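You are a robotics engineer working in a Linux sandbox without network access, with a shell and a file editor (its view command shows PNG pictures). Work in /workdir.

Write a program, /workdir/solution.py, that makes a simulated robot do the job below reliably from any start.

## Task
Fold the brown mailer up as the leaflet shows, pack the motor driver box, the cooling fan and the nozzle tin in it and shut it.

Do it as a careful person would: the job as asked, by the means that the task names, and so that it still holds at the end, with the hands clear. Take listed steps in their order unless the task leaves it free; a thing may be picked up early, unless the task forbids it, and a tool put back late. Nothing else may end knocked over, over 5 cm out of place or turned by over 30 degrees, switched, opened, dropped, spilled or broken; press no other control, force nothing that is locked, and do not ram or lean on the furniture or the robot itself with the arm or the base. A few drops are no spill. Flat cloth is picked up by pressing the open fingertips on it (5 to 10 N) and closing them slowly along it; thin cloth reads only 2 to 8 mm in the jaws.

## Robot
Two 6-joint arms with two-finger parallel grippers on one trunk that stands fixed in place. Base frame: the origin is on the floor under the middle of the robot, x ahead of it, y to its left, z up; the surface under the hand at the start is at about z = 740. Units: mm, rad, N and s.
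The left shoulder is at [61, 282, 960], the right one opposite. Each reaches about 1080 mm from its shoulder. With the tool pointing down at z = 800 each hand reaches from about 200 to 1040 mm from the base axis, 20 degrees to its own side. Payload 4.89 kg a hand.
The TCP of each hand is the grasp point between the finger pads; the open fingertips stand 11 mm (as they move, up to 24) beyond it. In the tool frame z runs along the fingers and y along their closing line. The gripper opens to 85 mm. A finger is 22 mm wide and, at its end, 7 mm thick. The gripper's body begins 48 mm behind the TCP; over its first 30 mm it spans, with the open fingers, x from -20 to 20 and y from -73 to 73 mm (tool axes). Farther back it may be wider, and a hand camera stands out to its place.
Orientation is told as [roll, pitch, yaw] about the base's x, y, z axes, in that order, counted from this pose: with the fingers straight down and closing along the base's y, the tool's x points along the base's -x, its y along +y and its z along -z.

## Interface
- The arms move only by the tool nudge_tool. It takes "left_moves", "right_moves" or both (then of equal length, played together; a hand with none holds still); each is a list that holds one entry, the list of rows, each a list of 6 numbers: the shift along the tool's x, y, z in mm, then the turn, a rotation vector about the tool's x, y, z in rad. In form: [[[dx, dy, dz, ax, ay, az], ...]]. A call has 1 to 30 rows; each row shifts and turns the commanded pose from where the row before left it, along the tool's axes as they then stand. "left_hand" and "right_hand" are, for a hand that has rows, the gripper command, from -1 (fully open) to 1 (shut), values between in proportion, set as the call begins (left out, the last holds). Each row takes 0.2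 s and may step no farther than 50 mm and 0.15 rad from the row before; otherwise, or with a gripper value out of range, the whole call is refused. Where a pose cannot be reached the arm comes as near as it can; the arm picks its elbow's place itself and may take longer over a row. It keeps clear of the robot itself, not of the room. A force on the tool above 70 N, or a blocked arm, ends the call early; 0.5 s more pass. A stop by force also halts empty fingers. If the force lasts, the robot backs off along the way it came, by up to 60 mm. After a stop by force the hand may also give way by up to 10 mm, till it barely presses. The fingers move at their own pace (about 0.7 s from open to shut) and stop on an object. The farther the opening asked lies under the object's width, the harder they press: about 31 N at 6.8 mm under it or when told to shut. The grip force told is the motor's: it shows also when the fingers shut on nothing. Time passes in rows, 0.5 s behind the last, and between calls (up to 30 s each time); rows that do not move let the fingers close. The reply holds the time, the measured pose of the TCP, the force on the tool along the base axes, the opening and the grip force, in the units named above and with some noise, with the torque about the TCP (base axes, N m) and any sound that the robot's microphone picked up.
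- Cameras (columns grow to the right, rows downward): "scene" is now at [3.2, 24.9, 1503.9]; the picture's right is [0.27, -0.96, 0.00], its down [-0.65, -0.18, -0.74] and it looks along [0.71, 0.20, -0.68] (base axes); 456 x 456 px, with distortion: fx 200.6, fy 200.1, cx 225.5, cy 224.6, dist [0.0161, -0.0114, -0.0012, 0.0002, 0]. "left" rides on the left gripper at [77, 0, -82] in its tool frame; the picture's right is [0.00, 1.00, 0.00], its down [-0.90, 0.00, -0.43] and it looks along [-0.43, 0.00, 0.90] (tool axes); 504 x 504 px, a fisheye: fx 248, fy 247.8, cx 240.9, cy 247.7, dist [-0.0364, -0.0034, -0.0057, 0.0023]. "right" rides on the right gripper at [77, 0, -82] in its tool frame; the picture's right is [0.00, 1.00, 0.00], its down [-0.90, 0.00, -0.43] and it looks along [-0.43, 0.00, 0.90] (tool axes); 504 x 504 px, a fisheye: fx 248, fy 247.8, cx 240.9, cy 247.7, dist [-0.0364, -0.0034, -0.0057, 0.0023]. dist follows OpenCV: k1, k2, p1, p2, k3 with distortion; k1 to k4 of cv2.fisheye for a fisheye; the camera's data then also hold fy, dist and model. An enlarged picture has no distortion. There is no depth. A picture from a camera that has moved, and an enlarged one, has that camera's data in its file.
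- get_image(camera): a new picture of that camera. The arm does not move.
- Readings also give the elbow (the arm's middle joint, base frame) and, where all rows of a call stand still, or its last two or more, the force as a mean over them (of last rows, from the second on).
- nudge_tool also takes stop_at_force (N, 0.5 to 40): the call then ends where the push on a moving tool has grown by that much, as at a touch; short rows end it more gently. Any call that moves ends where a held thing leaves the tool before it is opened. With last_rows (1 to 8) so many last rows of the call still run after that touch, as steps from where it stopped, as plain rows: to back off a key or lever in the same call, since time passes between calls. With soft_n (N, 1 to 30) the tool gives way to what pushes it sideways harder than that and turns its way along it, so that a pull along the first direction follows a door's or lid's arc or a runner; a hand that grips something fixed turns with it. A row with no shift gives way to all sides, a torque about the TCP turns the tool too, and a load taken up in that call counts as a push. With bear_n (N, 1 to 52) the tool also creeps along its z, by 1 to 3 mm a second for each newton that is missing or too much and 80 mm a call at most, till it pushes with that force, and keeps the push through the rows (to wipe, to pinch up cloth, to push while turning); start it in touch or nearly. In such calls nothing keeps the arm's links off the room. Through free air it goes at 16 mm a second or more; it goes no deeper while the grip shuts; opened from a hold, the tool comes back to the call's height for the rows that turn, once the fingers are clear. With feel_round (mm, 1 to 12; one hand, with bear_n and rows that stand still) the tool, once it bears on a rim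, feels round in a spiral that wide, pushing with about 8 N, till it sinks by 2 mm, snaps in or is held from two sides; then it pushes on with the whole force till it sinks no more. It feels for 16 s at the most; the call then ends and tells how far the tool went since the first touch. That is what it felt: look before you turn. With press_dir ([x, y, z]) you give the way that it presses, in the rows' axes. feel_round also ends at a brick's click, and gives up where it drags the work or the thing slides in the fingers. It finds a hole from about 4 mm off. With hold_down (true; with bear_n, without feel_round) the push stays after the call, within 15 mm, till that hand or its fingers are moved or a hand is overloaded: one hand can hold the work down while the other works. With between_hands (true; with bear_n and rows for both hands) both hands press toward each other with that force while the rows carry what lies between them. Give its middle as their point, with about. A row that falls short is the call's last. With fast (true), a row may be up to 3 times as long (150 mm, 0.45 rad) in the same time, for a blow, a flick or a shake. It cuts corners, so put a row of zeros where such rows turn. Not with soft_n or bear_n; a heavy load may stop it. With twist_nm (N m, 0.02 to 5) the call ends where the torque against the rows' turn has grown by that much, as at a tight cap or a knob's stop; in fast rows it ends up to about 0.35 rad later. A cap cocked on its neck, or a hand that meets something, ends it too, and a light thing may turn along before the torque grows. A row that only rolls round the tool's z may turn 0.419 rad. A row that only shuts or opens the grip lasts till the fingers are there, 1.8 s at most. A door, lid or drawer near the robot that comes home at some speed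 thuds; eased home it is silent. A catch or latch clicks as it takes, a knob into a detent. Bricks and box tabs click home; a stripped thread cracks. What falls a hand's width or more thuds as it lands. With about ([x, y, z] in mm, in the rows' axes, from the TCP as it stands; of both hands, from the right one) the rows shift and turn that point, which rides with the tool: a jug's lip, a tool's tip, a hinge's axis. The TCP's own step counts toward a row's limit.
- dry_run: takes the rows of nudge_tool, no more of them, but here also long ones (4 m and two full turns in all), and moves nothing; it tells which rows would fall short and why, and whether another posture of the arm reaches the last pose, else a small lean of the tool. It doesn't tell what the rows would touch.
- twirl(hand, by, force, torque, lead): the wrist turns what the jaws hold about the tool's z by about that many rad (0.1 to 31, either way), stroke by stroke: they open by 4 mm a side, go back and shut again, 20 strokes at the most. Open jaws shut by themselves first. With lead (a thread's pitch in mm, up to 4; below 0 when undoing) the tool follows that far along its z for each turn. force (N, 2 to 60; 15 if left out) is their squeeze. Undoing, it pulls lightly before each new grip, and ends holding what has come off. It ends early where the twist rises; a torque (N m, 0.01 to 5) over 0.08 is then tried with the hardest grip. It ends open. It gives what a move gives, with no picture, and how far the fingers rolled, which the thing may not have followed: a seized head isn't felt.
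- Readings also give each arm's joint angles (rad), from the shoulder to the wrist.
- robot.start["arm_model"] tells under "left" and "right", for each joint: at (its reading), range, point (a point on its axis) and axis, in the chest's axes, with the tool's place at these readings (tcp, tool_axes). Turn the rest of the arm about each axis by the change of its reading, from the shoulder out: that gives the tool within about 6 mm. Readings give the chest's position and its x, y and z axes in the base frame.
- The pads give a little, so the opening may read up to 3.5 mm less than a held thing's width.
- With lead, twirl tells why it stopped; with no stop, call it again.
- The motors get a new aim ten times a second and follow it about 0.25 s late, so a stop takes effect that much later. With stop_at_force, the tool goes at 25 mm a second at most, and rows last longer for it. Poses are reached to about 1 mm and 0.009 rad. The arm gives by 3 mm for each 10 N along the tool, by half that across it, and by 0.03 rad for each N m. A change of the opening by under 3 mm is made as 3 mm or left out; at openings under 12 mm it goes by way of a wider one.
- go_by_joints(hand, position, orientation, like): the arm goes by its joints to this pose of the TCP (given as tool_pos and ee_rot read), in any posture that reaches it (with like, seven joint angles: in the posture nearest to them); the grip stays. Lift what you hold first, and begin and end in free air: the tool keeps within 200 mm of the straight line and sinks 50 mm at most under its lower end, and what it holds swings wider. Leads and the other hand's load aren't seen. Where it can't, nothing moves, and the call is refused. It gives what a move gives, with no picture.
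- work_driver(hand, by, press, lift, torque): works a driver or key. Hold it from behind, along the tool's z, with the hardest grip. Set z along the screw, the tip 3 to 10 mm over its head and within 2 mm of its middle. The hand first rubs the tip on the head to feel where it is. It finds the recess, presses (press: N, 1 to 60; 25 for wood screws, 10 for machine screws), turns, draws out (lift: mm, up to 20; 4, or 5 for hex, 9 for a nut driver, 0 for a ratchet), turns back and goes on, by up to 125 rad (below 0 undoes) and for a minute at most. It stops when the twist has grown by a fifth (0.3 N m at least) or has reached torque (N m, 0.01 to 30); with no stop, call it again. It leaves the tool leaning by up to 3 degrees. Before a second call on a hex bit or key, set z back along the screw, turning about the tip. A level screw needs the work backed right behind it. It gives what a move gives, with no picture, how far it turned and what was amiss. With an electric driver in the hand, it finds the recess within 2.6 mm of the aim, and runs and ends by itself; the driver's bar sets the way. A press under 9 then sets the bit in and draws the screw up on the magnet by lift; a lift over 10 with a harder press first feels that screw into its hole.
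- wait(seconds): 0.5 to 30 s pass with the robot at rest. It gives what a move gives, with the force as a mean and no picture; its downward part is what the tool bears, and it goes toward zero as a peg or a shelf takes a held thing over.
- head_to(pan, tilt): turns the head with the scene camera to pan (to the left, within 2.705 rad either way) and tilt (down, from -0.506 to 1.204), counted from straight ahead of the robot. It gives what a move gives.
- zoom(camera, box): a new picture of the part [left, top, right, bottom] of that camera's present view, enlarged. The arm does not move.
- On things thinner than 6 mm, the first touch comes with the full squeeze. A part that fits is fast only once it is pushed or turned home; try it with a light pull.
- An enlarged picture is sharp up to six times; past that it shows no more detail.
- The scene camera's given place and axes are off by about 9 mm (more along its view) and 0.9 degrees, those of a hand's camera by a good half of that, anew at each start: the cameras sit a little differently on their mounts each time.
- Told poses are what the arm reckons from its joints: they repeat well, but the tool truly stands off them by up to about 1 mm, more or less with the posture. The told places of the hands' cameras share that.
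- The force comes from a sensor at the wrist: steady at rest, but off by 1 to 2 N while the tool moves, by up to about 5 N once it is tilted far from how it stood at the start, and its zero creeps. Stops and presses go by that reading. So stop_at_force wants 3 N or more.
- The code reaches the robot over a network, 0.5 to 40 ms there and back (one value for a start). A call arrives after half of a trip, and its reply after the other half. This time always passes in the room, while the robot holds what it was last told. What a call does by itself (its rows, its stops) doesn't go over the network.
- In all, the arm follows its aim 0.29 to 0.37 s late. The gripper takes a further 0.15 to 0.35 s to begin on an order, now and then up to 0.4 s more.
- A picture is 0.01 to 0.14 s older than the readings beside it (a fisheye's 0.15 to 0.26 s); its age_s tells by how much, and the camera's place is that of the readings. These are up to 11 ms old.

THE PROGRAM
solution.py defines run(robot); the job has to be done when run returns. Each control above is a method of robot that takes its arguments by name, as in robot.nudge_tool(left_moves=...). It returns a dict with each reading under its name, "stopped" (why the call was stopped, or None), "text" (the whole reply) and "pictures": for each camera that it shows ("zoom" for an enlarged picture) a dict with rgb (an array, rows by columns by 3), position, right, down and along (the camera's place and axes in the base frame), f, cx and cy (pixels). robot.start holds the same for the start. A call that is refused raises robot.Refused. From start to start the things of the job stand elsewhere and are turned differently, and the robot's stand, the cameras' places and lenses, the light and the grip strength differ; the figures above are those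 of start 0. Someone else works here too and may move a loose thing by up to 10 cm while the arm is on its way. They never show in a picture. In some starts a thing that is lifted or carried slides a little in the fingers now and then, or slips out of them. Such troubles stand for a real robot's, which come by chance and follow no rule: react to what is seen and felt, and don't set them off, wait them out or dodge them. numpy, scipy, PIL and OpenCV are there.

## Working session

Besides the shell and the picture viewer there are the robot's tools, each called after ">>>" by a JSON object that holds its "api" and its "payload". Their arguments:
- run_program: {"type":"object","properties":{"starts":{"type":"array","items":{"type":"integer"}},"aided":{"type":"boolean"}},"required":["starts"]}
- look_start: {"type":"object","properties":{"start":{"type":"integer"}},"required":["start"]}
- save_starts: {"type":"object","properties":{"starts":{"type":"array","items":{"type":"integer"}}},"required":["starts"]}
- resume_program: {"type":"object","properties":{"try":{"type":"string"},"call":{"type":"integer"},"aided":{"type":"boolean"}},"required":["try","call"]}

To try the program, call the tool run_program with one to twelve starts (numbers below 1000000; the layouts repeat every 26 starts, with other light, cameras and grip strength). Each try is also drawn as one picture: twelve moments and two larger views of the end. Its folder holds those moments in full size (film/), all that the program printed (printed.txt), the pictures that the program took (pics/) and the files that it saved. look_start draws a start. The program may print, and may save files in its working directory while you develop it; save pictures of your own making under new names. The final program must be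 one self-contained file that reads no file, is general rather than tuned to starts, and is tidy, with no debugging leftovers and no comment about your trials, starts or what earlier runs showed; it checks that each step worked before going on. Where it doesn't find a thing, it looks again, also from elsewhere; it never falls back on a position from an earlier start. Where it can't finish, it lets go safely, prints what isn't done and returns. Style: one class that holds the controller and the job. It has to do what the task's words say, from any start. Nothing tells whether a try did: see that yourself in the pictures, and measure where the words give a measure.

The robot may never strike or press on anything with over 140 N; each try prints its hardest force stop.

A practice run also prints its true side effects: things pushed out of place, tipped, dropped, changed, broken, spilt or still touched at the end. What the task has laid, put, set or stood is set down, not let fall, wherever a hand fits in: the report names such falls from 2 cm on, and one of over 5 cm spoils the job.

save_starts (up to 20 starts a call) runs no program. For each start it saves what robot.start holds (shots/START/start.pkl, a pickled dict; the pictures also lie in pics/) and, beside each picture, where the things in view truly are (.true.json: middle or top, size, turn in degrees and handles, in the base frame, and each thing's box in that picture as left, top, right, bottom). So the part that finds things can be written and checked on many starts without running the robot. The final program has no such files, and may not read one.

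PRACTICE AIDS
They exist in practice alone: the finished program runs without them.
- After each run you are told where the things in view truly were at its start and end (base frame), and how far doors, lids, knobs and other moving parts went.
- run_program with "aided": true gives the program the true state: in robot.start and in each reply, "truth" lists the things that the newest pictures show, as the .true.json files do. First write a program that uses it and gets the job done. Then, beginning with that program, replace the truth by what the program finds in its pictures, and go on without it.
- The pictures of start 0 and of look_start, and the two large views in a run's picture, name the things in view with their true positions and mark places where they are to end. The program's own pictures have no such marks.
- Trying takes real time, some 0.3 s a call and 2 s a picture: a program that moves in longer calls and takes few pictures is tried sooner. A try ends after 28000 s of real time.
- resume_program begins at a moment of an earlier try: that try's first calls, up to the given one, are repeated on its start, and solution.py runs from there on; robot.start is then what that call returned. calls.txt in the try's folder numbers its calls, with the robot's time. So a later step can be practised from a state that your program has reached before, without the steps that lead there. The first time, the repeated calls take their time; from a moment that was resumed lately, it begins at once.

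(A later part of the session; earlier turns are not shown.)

```bash
cd /workdir && ls -la . dev && cat dev/core.py dev/dbg.py
```

```text
.:
total 60
drwxr-xr-x  7 agent agent  4096 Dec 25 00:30 .
drwxr-xr-x 22 root  root   4096 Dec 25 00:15 ..
drwxr-xr-x  2 agent agent  4096 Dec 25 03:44 dev
drwxr-xr-x  2 agent agent  4096 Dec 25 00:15 pics
drwxr-xr-x 34 agent agent  4096 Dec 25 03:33 runs
drwxr-xr-x 28 agent agent  4096 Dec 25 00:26 shots
-rw-r--r--  1 agent agent 23008 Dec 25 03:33 solution.py
drwxr-xr-x  3 agent agent  4096 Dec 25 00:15 start0

dev:
total 116
drwxr-xr-x 2 agent agent 4096 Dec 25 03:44 .
drwxr-xr-x 7 agent agent 4096 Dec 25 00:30 ..
-rw-r--r-- 1 agent agent 1374 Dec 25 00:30 arm.py
-rw-r--r-- 1 agent agent 1076 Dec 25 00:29 cam.py
-rw-r--r-- 1 agent agent 9944 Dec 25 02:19 core.py
-rw-r--r-- 1 agent agent 3400 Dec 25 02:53 dbg.py
-rw-r--r-- 1 agent agent  724 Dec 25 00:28 e1.py
-rw-r--r-- 1 agent agent  419 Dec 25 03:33 e10.py
-rw-r--r-- 1 agent agent  690 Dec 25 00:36 e2.py
-rw-r--r-- 1 agent agent  587 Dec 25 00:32 e3.py
-rw-r--r-- 1 agent agent 1822 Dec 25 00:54 e4.py
-rw-r--r-- 1 agent agent  888 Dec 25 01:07 e5.py
-rw-r--r-- 1 agent agent 1049 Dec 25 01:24 e6.py
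-rw-r--r-- 1 agent agent  506 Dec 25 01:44 e7.py
-rw-r--r-- 1 agent agent 1620 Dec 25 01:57 e8.py
-rw-r--r-- 1 agent agent  576 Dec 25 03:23 e9.py
-rw-r--r-- 1 agent agent 9275 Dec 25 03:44 fold.py
-rw-r--r-- 1 agent agent 4854 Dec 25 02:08 geo.py
-rw-r--r-- 1 agent agent  504 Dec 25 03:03 ikcheck.py
-rwxr-xr-x 1 agent agent  198 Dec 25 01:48 last.sh
-rw-r--r-- 1 agent agent 3742 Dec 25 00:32 lib.py
-rw-r--r-- 1 agent agent 3178 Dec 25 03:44 lid.py
-rwxr-xr-x 1 agent agent  197 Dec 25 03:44 mk.sh
-rw-r--r-- 1 agent agent  659 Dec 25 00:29 mont.py
import math
import re

import cv2
import numpy as np
from scipy.spatial.transform import Rotation

TABLE = 740.0
HALF = 1.4
GIVE = 0.3
DOWN = np.diag([-1.0, 1.0, -1.0])
UPRIGHT = np.array([[0.0, -1, 0], [-1, 0, 0], [0, 0, -1]])
HAND = {1: "right", -1: "left"}


def vec(*values):
    return np.array(values, float)


def sin(degrees):
    return math.sin(math.radians(degrees))


def cos(degrees):
    return math.cos(math.radians(degrees))


def turn(axis, degrees):
    axis = np.asarray(axis, float)
    return Rotation.from_rotvec(axis / np.linalg.norm(axis) * math.radians(degrees)).as_matrix()


def spin(degrees):
    return turn((0, 0, 1), degrees)


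def attitude(roll=0.0, lean=0.0, toward=0.0):
    """Tool axes in the mailer's frame: rolled about the vertical, then the wrist leant toward an azimuth."""
    return turn((-sin(toward), cos(toward), 0), lean) @ spin(roll) @ UPRIGHT


def tip_reach(opening):
    """How far the fingertips stand beyond the TCP."""
    return math.sqrt(57.0 ** 2 - (opening / 2 - 6.3) ** 2) - 32.95


def standoff(att, normal):
    """How far the middle of the shut fingertips is from a plane that they touch."""
    x, y, z = att.T @ -normal
    pad = 6 * abs(x) + 5 * math.hypot(x, z) - 5 * z + 6.5 * abs(y)
    return max(pad, 7.5 * abs(x) + 13 * abs(y) - 7 * z)


def mirrored(points):
    return [(-u, v) for u, v in reversed(points)]


def symmetric(half):
    return list(half) + mirrored(half)


def make_panels():
    """name: (parent, point on the crease, crease axis, outline), all on the flat blank."""
    notch = [(11 * sin(a), -125.5 + 11 * cos(a)) for a in (15, 45, 70, 90)]
    corner = [(54 + 18 * cos(a), 279 + 18 * sin(a)) for a in (0, 22, 45, 68, 90)]
    panels = {
        "base": (None, (0, 0), (1, 0, 0), symmetric([(88.3, -56.5), (88.3, 56.5)])),
        "front": ("base", (0, -56.5), (-1, 0, 0), symmetric(notch + [(85, -125.5), (85, -56.5)])),
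        "back": ("base", (0, 56.5), (1, 0, 0), symmetric([(85, 56.5), (85, 125.7)])),
        "lid": ("back", (0, 125.7), (1, 0, 0), symmetric([(77.2, 125.7), (77.2, 235.1)])),
        "tuck": ("lid", (0, 235.1), (1, 0, 0), symmetric([(72, 235.1)] + corner)),
    }
    ear = [(85, 59.3), (134, 59.3), (137.3, 62.5), (137.3, 108), (113, 122), (85, 123.5)]
    wing = [(77.2, 128.5), (87, 130), (100, 136), (115, 148), (127, 161), (137, 175), (137, 208), (77.2, 228)]
    right = {
        "front_ear": ("front", 85, [(u, -v) for u, v in reversed(ear)]),
        "back_ear": ("back", 85, ear),
        "wing": ("lid", 77.2, wing),
        "outer": ("base", 88.3, [(88.3, -58), (157.4, -58), (157.4, 58), (88.3, 58)]),
        "top": ("outer", 157.4, [(157.4, -54), (164.1, -54), (164.1, 54), (157.4, 54)]),
        "inner": ("top", 164.1, [(164.1, -54), (230.5, -50.5), (230.5, 50.5), (164.1, 54)]),
    }
    for side, hand in HAND.items():
        for name, (parent, u, outline) in right.items():
            parent = f"{hand}_{parent}" if parent in right else parent
            outline = outline if side > 0 else mirrored(outline)
            panels[f"{hand}_{name}"] = (parent, (side * u, 0), (0, -side, 0), outline)
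    return panels


PANELS = make_panels()


def fold(angles):
    """Rotation and shift of each panel from the flat blank, for these crease angles."""
    placed = {}
    for name, (parent, point, axis, _) in PANELS.items():
        if parent is None:
            placed[name] = (np.eye(3), np.zeros(3))
            continue
        rot, shift = placed[parent]
        pivot, bend = vec(*point, HALF), turn(axis, angles.get(name, 0.0))
        placed[name] = (rot @ bend, shift + rot @ (pivot - bend @ pivot))
    return placed


def on_panel(name, angles, u, v, z=HALF):
    """Where a point of the flat blank lies at these crease angles, and how its panel is turned."""
    rot, shift = fold(angles)[name]
    return rot @ vec(u, v, z) + shift, rot


def against(name, angles, u, v, att, gap=0.0):
    """Place and attitude of shut fingertips that touch the outside of a panel."""
    point, rot = on_panel(name, angles, u, v, 0)
    return point - rot[:, 2] * (standoff(att, -rot[:, 2]) + gap), att


class Setback(Exception):
    """A step did not work."""


class Motion:
    def __init__(self, robot):
        self.robot = robot
        self.reading = robot.start
        self.aim = {hand: self.pose(hand) for hand in HAND.values()}
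        self.opening = {hand: max(0.0, min(85.0, robot.start[f"{hand}_gripper_width"])) for hand in HAND.values()}
        self.origin, self.yaw = vec(0, 0, TABLE), 0.0

    def pose(self, hand):
        rot = Rotation.from_euler("xyz", self.reading[f"{hand}_ee_rot"]).as_matrix() @ DOWN
        return np.array(self.reading[f"{hand}_tool_pos"], float), rot

    def rows(self, hand, path, step, pivot):
        """Rows that lead the commanded pose along the path, with the pivot on straight lines, and the pose after each."""
        pos, rot = self.aim[hand]
        rows, poses = [], []
        for goal, goal_rot, *pace in path:
            twist = Rotation.from_matrix(rot.T @ goal_rot).as_rotvec()
            begin, end = pos + rot @ pivot, goal + goal_rot @ pivot
            stride = pace[0] if pace and pace[0] else step
            way = np.linalg.norm(end - begin)
            swing = np.linalg.norm(np.cross(twist, pivot))
            count = max(1, math.ceil(max(way / stride, (way + swing) / 49.5, np.linalg.norm(twist) / 0.148)))
            part = Rotation.from_rotvec(twist / count).as_matrix()
            for k in range(1, count + 1):
                ahead = begin + (end - begin) * k / count - rot @ part @ pivot
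                rows.append([float(x) for x in (*(rot.T @ (ahead - pos)), *(twist / count))])
                pos, rot = ahead, rot @ part
                poses.append((pos, rot))
        return rows, poses

    def move(self, paths, step=45.0, openings=None, pivot=(0, 0, 0), carrying=False, **options):
        """Leads one hand or both along paths of base-frame poses."""
        plans = {hand: self.rows(hand, path, step, vec(*pivot)) for hand, path in paths.items()}
        total = max(len(rows) for rows, _ in plans.values())
        for rows, poses in plans.values():
            poses += [poses[-1]] * (total - len(rows))
            rows += [[0.0] * 6] * (total - len(rows))
        for first in range(0, total, 30):
            call = dict(options)
            for hand, (rows, _) in plans.items():
                call[f"{hand}_moves"] = [rows[first:first + 30]]
                if first == 0 and (openings or {}).get(hand) is not None:
                    self.opening[hand] = openings[hand]
                    call[f"{hand}_hand"] = 1 - 2 * openings[hand] / 85
            self.reading = self.robot.nudge_tool(**call)
            stopped = self.reading["stopped"]
            for hand, (_, poses) in plans.items():
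                self.aim[hand] = self.pose(hand) if stopped else poses[min(first + 30, total) - 1]
            if stopped and (carrying or "left the tool" not in stopped):
                raise Setback(stopped)
            if stopped:
                row = re.search(r"row (\d+)", stopped)
                done = min(first + (int(row.group(1)) if row else 1), total) - 1
                return self.move({hand: poses[done:] for hand, (_, poses) in plans.items()}, 49, None, pivot, **options)

    @staticmethod
    def fingertip(side, opening, finger):
        """Tool-frame place of the fingertips' middle (finger 0) or of one pad's tip (finger 1 or -1)."""
        return vec(0, -side * finger * opening / 2, tip_reach(opening))

    def path(self, side, points, opening=None, finger=0):
        """Base-frame poses for fingertip places and attitudes in the mailer's frame, mirrored for the left hand."""
        tip = self.fingertip(side, self.opening[HAND[side]] if opening is None else opening, finger)
        frame = spin(self.yaw) @ np.diag([float(side), 1, 1])
        poses = []
        for point, att, *pace in points:
            rot = frame @ att @ np.diag([1.0, side, 1])
            poses.append((self.origin + frame @ vec(*point) - rot @ tip, rot, *pace))
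        return poses

    def go(self, side, points, opening=None, step=45.0, finger=0, **options):
        hand = HAND[side]
        pivot = self.fingertip(side, self.opening[hand] if opening is None else opening, finger)
        self.move({hand: self.path(side, points, opening, finger)}, step, {hand: opening}, pivot, **options)

    def tip(self, side, finger=0, aimed=False):
        """Measured or commanded place of the fingertips in the mailer's frame, mirrored for the left."""
        hand = HAND[side]
        pos, rot = self.aim[hand] if aimed else self.pose(hand)
        tip = pos + rot @ self.fingertip(side, self.opening[hand], finger)
        return vec(side, 1, 1) * (spin(self.yaw).T @ (tip - self.origin))

    def settle(self, side):
        """In free air the measured place tells where the commanded one is."""
        hand = HAND[side]
        self.aim[hand] = (self.pose(hand)[0], self.aim[hand][1])

    def force(self, side):
        return vec(side, 1, 1) * (spin(self.yaw).T @ np.array(self.reading[f"{HAND[side]}_wrist_force"]))

    def bear(self, side, way, newtons, points=(), rows=0, finger=0, **options):
        """Pushes with a force in a direction of the mailer's frame, first at rest and then along the points."""
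        hand = HAND[side]
        way = spin(self.yaw) @ (vec(side, 1, 1) * way)
        path = [self.aim[hand]] * rows + self.path(side, points, None, finger)
        press = [float(x) for x in self.aim[hand][1].T @ way]
        self.move({hand: path}, bear_n=newtons, press_dir=press, **options)
        pos, rot = self.aim[hand]
        self.aim[hand] = (pos + way * (way @ (self.pose(hand)[0] - pos) + GIVE * newtons), rot)

    def still(self, side, rows=1, opening=None):
        hand = HAND[side]
        self.move({hand: [self.aim[hand]] * rows}, openings={hand: opening})

np.set_printoptions(precision=1, suppress=True, linewidth=220)
TN={'front wall':'front','back wall':'back','lid':'lid','tuck flap':'tuck'}
for _h in ('left','right'):
    for _a,_b in (('front ear','front_ear'),('back ear','back_ear'),('lid wing','wing'),('outer wall','outer'),('wall top','top'),('inner wall','inner')): TN[f'{_h} {_a}']=f'{_h}_{_b}'
class Spy:
    """wraps the robot: counts calls, keeps the newest truth"""
    def __init__(s,robot): s.r=robot; s.start=robot.start; s.Refused=robot.Refused; s.n=0; s.T={}; s.note(robot.start)
    def note(s,r):
        if r.get('truth') is not None:
            s.fresh={t['name'].replace('brown mailer ',''):t for t in r['truth']}; s.T.update(s.fresh)
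        for l in r.get('text','').split('\n'):
            if any(w in l for w in ('sound','heard','click','thud','short of','fell short')): print('  >>',s.n,l[:200])
        return r
    def __getattr__(s,k):
        def f(**a):
            s.n+=1; return s.note(getattr(s.r,k)(**a))
        return f
class Dbg:
    shown={}
    def true_angles(s): return {TN[n]:t['now'] for n,t in s.robot.fresh.items() if n in TN}
    def true_pose(s):
        from scipy.optimize import least_squares
        T=s.robot.T; F=s.robot.fresh; m=T['brown mailer']
        P={'front wall':(0,-56.5),'back wall':(0,56.5),'left outer wall':(-88.3,0),'right outer wall':(88.3,0)}
        pairs=[((0,0),m['centre'][:2])]+[(P[n],F[n]['pivot'][:2]) for n in P if n in F]
        for h,sd in (('left',-1),('right',1)):
            n=h+' inner wall'
            if n in F and abs(F[n]['centre'][2]-741.4)<1.5 and abs(F[n]['now'])<3: pairs+=[((sd*198.1,0),F[n]['centre'][:2]),((sd*224.4,0),F[n]['handles'][0][:2]),((sd*164.1,0),F[n]['pivot'][:2])]
        def res(x): return np.r_[np.concatenate([x[:2]+spin(x[2])[:2,:2]@vec(*a)-b for a,b in pairs]),x[2]-m['yaw']]
        return least_squares(res,vec(*m['centre'][:2],m['yaw'])).x
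    def use_truth(s):
        x=s.true_pose(); s.origin=vec(x[0],x[1],TABLE); s.yaw=x[2]
    def locate(s):
        s.use_truth(); s.angles={TN[n]:t['now'] for n,t in s.robot.T.items() if n in TN}
    def log(s,tag,side=None,finger=0):
        out=f"{tag} #{s.robot.n} t{s.reading['time_s']:.0f}"
        if side: out+=f" tip{s.tip(side,finger)} F{s.force(side)} w{s.reading[HAND[side]+'_gripper_width']:.0f}/{s.reading[HAND[side]+'_gripper_force']:.0f}"
        if hasattr(s.robot,'fresh'):
            x=s.true_pose(); d=(spin(s.yaw).T@(vec(x[0],x[1],TABLE)-s.origin))[:2]
            ab=lambda n:''.join(w[0] for w in n.split('_')) if '_' in n else n
            out+=f" off{np.r_[d,x[2]-s.yaw]} "+('tilt%d '%s.robot.T['brown mailer']['tilt'] if s.robot.T['brown mailer']['tilt'] else '')+' '.join(f'{ab(n)}={a:.0f}' for n,a in sorted(s.true_angles().items()) if abs(a)>1.5 and abs(a-s.shown.get(n,999))>1.4)
            s.shown.update({n:a for n,a in s.true_angles().items() if abs(a-s.shown.get(n,999))>1.4})
        print(out)
    def snap(s,c=(0,20,60),half=200):
        if not hasattr(s,'_cam'): s._cam=s.robot.start.get('pictures',{}).get('scene') or s.robot.get_image(camera='scene')['pictures']['scene']
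        cam=s._cam; q=s.origin+spin(s.yaw)@vec(*c)-cam['position']; z=q@cam['along']
        x=cam['cx']+cam['f']*(q@cam['right'])/z; y=cam['cy']+cam['f']*(q@cam['down'])/z; h=cam['f']*half/z
        s.robot.zoom(camera='scene',box=[int(x-h),int(y-h),int(x+h),int(y+h)])
```

```bash
cd /workdir && cat dev/fold.py dev/lid.py; cat /tmp/t.py; cat dev/e10.py dev/mk.sh dev/last.sh
```

```text
class Folding(Motion):
    def hold(self, side, point, att, opening, newtons=40):
        """Presses the blank on the table, without a sideways push that would make it creep."""
        u, v, z = point
        self.go(side, [((u, v, max(90, z + 30)), att), ((u, v, z + 14), att, 30), ((u, v, z + 6), att, 8)], opening)
        unloaded = self.force(side)
        self.go(side, [((u, v, z), att, 6)])
        self.bear(side, vec(0, 0, -1), newtons, rows=5, hold_down=True)
        ease = 0.25 * (self.force(side) - unloaded) * (1, 1, 0)
        self.log('pressing', side)
        self.bear(side, vec(0, 0, -1), newtons, [(self.tip(side, aimed=True) + ease, att)] * 3, hold_down=True)
        self.log('held', side)

    def let_go(self, side, height=110):
        hand = HAND[side]
        pos, rot = self.aim[hand]
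        self.move({hand: [(vec(pos[0], pos[1], pos[2] + height), rot)]})
        self.settle(side)

    def peel(self, side, edge, azimuth, length, angle, opening, finger=1, newtons=8):
        """Bends a flat flap up by pushing one fingertip against its edge, so that it stays a little raised."""
        edge, out, up = vec(*edge, 0), vec(cos(azimuth), sin(azimuth), 0), vec(0, 0, 1)
        att = attitude(azimuth if finger > 0 else azimuth + 180, 6, azimuth)
        self.go(side, [(edge + 7 * out + 50 * up, att), (edge + 7 * out + 8 * up, att, 25)], opening, finger=finger)
        self.settle(side)
        self.go(side, [(edge + 7 * out - 1.3 * up, att, 5), (edge - 1.5 * out - 1.3 * up, att, 4.5)], finger=finger)
        self.bear(side, -out, newtons, rows=5)
        self.log('edge', side, finger)
        start = self.tip(side, finger, aimed=True)
        steps = [2, 5, 9, 14] + list(np.linspace(20, angle, int((angle - 20) / 6) + 1))
        arc = [(start + length * ((cos(a) - 1) * out + sin(a) * up), att) for a in steps]
        self.bear(side, -out * cos(angle / 2) - up * sin(angle / 2), newtons, arc, finger=finger)
        self.log('peeled', side, finger)
        self.go(side, [(self.tip(side, finger, aimed=True) + 15 * out + 8 * up, att), (edge + 14 * out + 55 * up, att)], finger=finger)
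        self.settle(side)
        self.log('rest', side, finger)

    def raise_back(self, side):
        self.hold(-side, (0, -35, 2), attitude(0, 15, -90), 85, 42)
        self.go(side, [((180, 150, 150), attitude())], 40)
        self.peel(side, (137, 191), 0, 60, 52, 40, newtons=7)

        def carry(back, lid, u=109):
            point, rot = on_panel("right_wing", {"back": back, "lid": lid, "right_wing": 28}, u, 189)
            return point, rot @ attitude(20, 90, 20)
        wedge = carry(0, 0)[1]
        self.go(side, [((150, 200, 30), wedge), ((145, 198, 12), wedge), ((112, 190, 13), wedge, 15)], finger=1)
        self.log('under wing', side, 1)
        self.go(side, [carry(6, 0)], step=10)
        self.still(side, 1, 0)
        self.log('pinched', side)
        self.go(side, [carry(back, -0.33 * (back - 6)) for back in range(12, 103, 6)])
        self.log('carried', side)
        self.go(side, [carry(back, lid) for back, lid in ((90, -27), (75, -20), (60, -15), (50, -12))])
        self.still(side, 1, 40)
        point, att = carry(50, -12)
        self.go(side, [(point - 50 * att[:, 2], att)])
        self.log('let go', side)

        def stick(lean, toward):
            return attitude(toward - 90, lean, toward)
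        self.go(side, [((165, 160, 90), stick(64, 20)), ((160, 160, 35), stick(66, 20))], 0)
        self.settle(side)
        self.go(side, [((64, 150, 35), stick(66, 20))], step=25)
        self.log('under lid', side)
        self.go(side, [((64, 140, 70), stick(68, 24)), ((64, 112, 98), stick(66, 33)), ((64, 85, 105), stick(64, 35))], step=12)
        self.log('lid up', side)

        def behind(back, lean, toward, u=64, gap=0.0):
            return against("back", {"back": back}, u, 114.5, stick(lean, toward), gap)
        sweep = [behind(80, 62, 38), behind(95, 58, 42, 60), behind(110, 52, 48, 52), behind(125, 46, 55, 44), behind(138, 40, 62, 38)]
        self.go(side, sweep, step=12)
        self.log('138', side)
        self.bear(side, vec(0, 0, -1), 42, rows=20)
        self.log('pressed', side)
        self.go(side, sweep[:0:-1] + [behind(85, 60, 40, 64, 10), ((90, 125, 55), stick(62, 35)), ((170, 125, 55), stick(62, 25))], step=20)
        self.settle(side)
        self.log('released', side)

    def raise_front(self, side):
        self.let_go(-side)
        self.hold(-side, (45, 29, 2), attitude(0, 25, -15), 0, 42)
        self.go(side, [((190, 0, 130), attitude(20, 30, 0)), ((60, -135, 130), attitude(90, 6, -90))], 40)
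        self.peel(side, (30, -125.5), -90, 69, 55, 40, finger=-1)
        self.locate()
        wedge = attitude(90, 60, -90)

        def under(front, lean):
            return on_panel("front", {"front": front}, 30, -116.5, 0)[0], attitude(90, lean, -90)
        self.go(side, [((30, -139, 25), wedge), ((30, -132, 12), wedge), ((30, -110, 13), wedge)], finger=-1, step=15)
        self.go(side, [under(a, 60) for a in range(30, 111, 10)] + [((30, -110, 62), wedge)], finger=-1)
        self.log('110', side, -1)

        def push(front, lean, gap=0.0):
            return against("front", {"front": front}, 30, -116.5, attitude(90, lean, -90), gap)
        self.go(side, [push(55, 60, 15)], 0)
        sweep = [push(a, 60 - (a - 60) * 0.5) for a in range(60, 141, 10)]
        self.go(side, sweep)
        self.log('140', side)
        self.bear(side, vec(0, 0, -1), 36, rows=20)
        self.log('pressed', side)
        self.go(side, sweep[:2:-1] + [push(80, 50, 15), ((45, -115, 55), attitude(80, 50, -80))])
        self.settle(side)
        self.log('released', side, -1)

    def fold_ear(self, side, name):
        end = 1 if name == "back" else -1

        def push(ear, gap=0.0):
            toward = end * np.interp(ear, (5, 20, 110, 170), (15, 0, 0, -27))
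            att = attitude(toward, np.interp(ear, (90, 150), (50, 35)), toward)
            return against(f"right_{name}_ear", {name: 84, f"right_{name}_ear": ear}, 123, end * 71, att, gap)
        att = push(-15)[1]
        self.go(side, [((170, end * 118, 50), att), ((152, end * 116, 20), att), ((114, end * 112, 16), att)], 0)
        self.go(side, [push(ear) for ear in (*range(-15, 162, 16), 170, 170)], step=14)
        self.log(name + ' ear', side)
        self.go(side, [push(150, 2), push(125, 3), push(100, 5), push(75, 8), ((165, end * 20, 45), attitude(0, 50, 0))])
        self.log('  rest')

    def roll_side(self, side):
        self.go(side, [((240, 0, 70), attitude(0, 6, 0))], 40)
        self.peel(side, (230.5, 0), 0, 69.5, 70, 40)
        self.locate()
        wedge = attitude(0, 60, 0)
        curl = [(207, 35, 60), (196, 60, 60), (178, 80, 60), (155, 98, 60), (130, 110, 60), (105, 114, 55), (80, 112, 50), (60, 104, 45),
                (45, 90, 40), (36, 72, 35), (36, 55, 30)]
        curl = [((u, 0, z), attitude(0, lean, 0)) for u, z, lean in curl]
        self.go(side, [((244, 0, 25), wedge), ((238, 0, 11), wedge), ((207, 0, 12), wedge)] + curl, finger=1, step=15)
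        self.log('curled', side, 1)
        self.go(side, curl[-2:4:-1] + [((160, 0, 115), wedge), ((185, 0, 45), wedge)], finger=1, step=30)
        self.log('  rest')
        roll = [(165, 0, 35, 60), (128, 5, 40, 60), (112, 10, 52, 60), (100, 15, 57, 60), (91, 20, 58, 55), (90.5, 27, 56, 30), (90.5, 27, 50, 10),
                (90.5, 27, 46, 0)]
        self.go(side, [((u, v, z), attitude(0, lean, 0)) for u, v, z, lean in roll], 56, finger=1, step=15)
        self.log('rolled', side, 1)

    def lock_side(self, side):
        other, slant, down = -side, attitude(0, 46, 0), vec(0, 0, -1)
        self.let_go(other, 60)
        self.go(other, [((10, -15, 100), attitude(0, 25, 0)), ((-10, -15, 80), slant)])
        self.go(side, [((76, 27, 46), attitude())], step=7)
        self.go(side, [((78, 27, 46), attitude())], 26, step=3)
        self.go(side, [((84, 27, 46), attitude(), 3)] + [((84, 27, 46), attitude())] * 2, 0)
        self.log('pinched', side)
        self.locate()
        self.go(other, [((-45, -15, 40), slant), ((-66, -15, 16), slant, 20), ((-73, -15, 13), slant, 4)])
        self.settle(other)
        self.bear(other, vec(-1, 0, 0), 7, rows=7)
        self.log('foot', other)
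        self.bear(other, down, 25, rows=8, hold_down=True)
        self.log('block', other)
        self.go(side, [((84, 27, 46), attitude())] * 2 + [((84, 27, 92), attitude(), 25)], 22)
        self.go(side, [((82.5, 18, 88), attitude())] * 2 + [((82.5, 18, 76), attitude(), 6)], 0)
        self.log('over', side)
        self.bear(side, down, 50, rows=10, hold_down=True)
        self.log('50', side)
        foot = self.tip(other)
        self.go(other, [(foot + (0, 0, 1), slant, 5), (foot + (6, 0, 6), slant, 5)])
        self.log('free', other)
        self.go(other, [((-55, 0, 20), slant), ((-10, 0, 90), slant), ((90, 0, 130), attitude(0, 25, 0))])
        self.log('locked', side)

    def build(self):
        self.raise_back(1)
        self.raise_front(1)
        for side in (1, -1):
            self.locate()
            self.fold_ear(side, "front")
            self.fold_ear(side, "back")
            self.roll_side(side)
            self.lock_side(side)


class Shutting(Folding):
    back, lid = 89.3, -31.0

    def brace(self, side):
        self.hold(side, (89.5, -15, 71.5), attitude(0, 38, 0), 0, 25)

    def on_lid(self, name, angles, u, v, z, att):
        point, rot = on_panel(name, {"back": self.back, "lid": self.lid, **angles}, u, v, z)
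        return point, rot @ att

    def crease_tuck(self, side):
        def grip(tuck, away=0.0):
            return self.on_lid("tuck", {"tuck": tuck}, 42 + 0.77 * away, 262 + 0.64 * away, HALF, attitude(40, 90, 40))
        self.go(side, [grip(0, 75), grip(0, 60)], 50)
        self.go(side, [grip(0)], step=20)
        self.still(side, 1, 0)
        self.log('tuck pinched', side)
        self.go(side, [grip(a) for a in range(8, 113, 8)])
        self.log('tuck bent', side)
        self.go(side, [grip(a) for a in range(104, 55, -8)])
        self.still(side, 1, 30)
        self.go(side, [grip(56, 70)], step=25)
        self.log('tuck rest')

    def fold_wing(self, side):
        def at(u, z, pace=None):
            return (*self.on_lid("lid", {}, u, 184 + 0.25 * (u - 42), z, attitude(28, 90, 28)), pace)
        self.go(side, [at(175, 10), at(165, -24), at(116, -24, 25)], 36, finger=-1)
        self.go(side, [at(114, 5), at(105, 27), at(80, 27)], finger=-1, step=12)
        self.log('wing 90', side)
        self.go(side, [at(44, 27)], finger=-1, step=12)
        self.log('wing 140', side)
        self.go(side, [at(44, HALF, 3)] + [at(44, HALF)] * 6, 0)
        self.log('wing flat', side)
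        self.go(side, [at(44, 9, 3), at(44, 9), at(100, 9, 14), at(170, 9)], 36)
        self.log('wing rest')

    def shut_lid(self, side):
        def at(lid, s, n, azimuth, tilt, pace=None):
            return (*self.on_lid("lid", {"lid": lid}, 20, 235.1 + s, HALF + n, attitude(azimuth, 90 + tilt, azimuth)), pace)
        self.go(side, [at(self.lid, 75, 26, 45, 0), at(self.lid, 35, 26, 45, 0)], 36, finger=-1)
        self.go(side, [at(self.lid, 0, 26, 45, 0, 8)], finger=-1)
        self.log('tuck 90', side)
        self.go(side, [at(lid, -6, 26, np.interp(lid, (-30, 30), (45, 90)), np.interp(lid, (0, 40), (0, 15))) for lid in range(-24, 19, 6)], finger=-1)
        self.log('lid 18', side)
        self.go(side, [at(lid, -7, 26, np.interp(lid, (-30, 30), (45, 90)), np.interp(lid, (0, 40), (0, 15))) for lid in range(22, 43, 4)], finger=-1)
        self.log('lid 42', side)
        self.go(side, [at(lid, -10, 26, 90, 15) for lid in (46, 50, 54)], finger=-1)
        self.log('lid 54', side)
        self.snap(half=150)
        self.go(side, [at(lid, -10, 26, 90, 15) for lid in (58, 62, 66)], finger=-1)
        self.log('lid 66', side)
        self.snap(half=150)
        self.go(side, [at(66, -19, -7, 90, 35), at(66, -19, -5, 90, 50)], finger=1)
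        self.go(side, [at(66, -19, -5, 90, 50)] * 3, 60, finger=1)
        self.log('tuck free', side)
        self.go(side, [at(lid, -19, -5, 90, lid - 16) for lid in (70, 74, 78, 82, 86, 89)], finger=1)
        self.log('lid 89', side)
        self.bear(side, vec(0, 0, -1), 8, rows=10)
        self.log('pressed', side)
        self.snap(half=150)
        self.let_go(side, 70)
        self.log('released')
exec(open('/workdir/dev/geo.py').read()); exec(open('/workdir/dev/fold.py').read()); exec(open('/workdir/dev/lid.py').read())
class J(Shutting):
    def log(s,tag,*a): print(tag,s.robot.n,end='; ')
    def snap(s,**k): pass
    def locate(s): s.angles={}
j=J(Fake()); j.origin=vec(708,23,TABLE); j.yaw=-98
j.go(-1,[((220,0,150),attitude())],0); j.go(1,[((220,0,150),attitude())],0)
j.brace(1); j.go(-1,[((220,60,200),attitude())]); j.fold_wing(-1); j.let_go(1,60); j.go(1,[((220,60,220),attitude())]); j.go(-1,[((150,0,130),attitude(0,38,0))]); j.brace(-1)
j.crease_tuck(1); j.fold_wing(1); j.go(1,[((200,120,250),attitude(0,40,20))]); j.shut_lid(1)
print(j.reading['time_s'])
A=dict(front=89,back=89.3,lid=30,tuck=100)
for h in ('left','right'): A.update({h+'_outer':89.6,h+'_top':93,h+'_inner':86,h+'_wing':90})
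print(clear(-1,(89.5,-15,71.5),attitude(0,38,0),0,dict(A,lid=60)))
for lid,t in ((54,113),(62,113),(66,112)):
    p,a=j.on_lid('lid',{'lid':lid},20,225.1,27.4,attitude(90,105,90)); print(lid,p,clear(1,p,a,36,dict(A,lid=lid,tuck=t),finger=-1,other=(-1,(89.5,-15,71.5),attitude(0,38,0),0)))
for lid,tilt,w in ((66,35,36),(66,50,36),(66,50,60),(78,62,60),(89,73,60)):
    p,a=j.on_lid('lid',{'lid':lid},20,216.1,-3.6,attitude(90,90+tilt,90)); print(lid,p,clear(1,p,a,w,dict(A,lid=lid,tuck=178-lid),finger=1,other=(-1,(89.5,-15,71.5),attitude(0,38,0),0)))
class Job(Folding,Dbg): pass
def run(robot):
    j=Job(Spy(robot)); j.use_truth(); j.opening={'left':56,'right':0}
    try:
        p,r=j.aim['right']; j.aim['right']=(p-vec(0,0,15),r)
        j.lock_side(-1)
        j.let_go(-1,80); j.go(-1,[((220,0,150),attitude())]); j.go(1,[((220,0,150),attitude())]); j.log('built'); j.snap()
    except Setback as e:
        print('SETBACK',str(e)[:200]); j.log('end'); j.snap()
#!/bin/bash
cd /workdir; cat dev/core.py dev/dbg.py $(ls dev/vis.py 2>/dev/null) dev/fold.py dev/lid.py dev/$1.py > solution.py; python3 -c "import ast;ast.parse(open('solution.py').read())"; date
#!/bin/bash
# montage of the zoom pictures of the newest run: last.sh cols size
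cd /workdir; R=$(ls -d runs/* | tail -1); python3 dev/mont.py /tmp/a.png ${1:-3} ${2:-400} $R/pics/*zoom.png; echo $R
```

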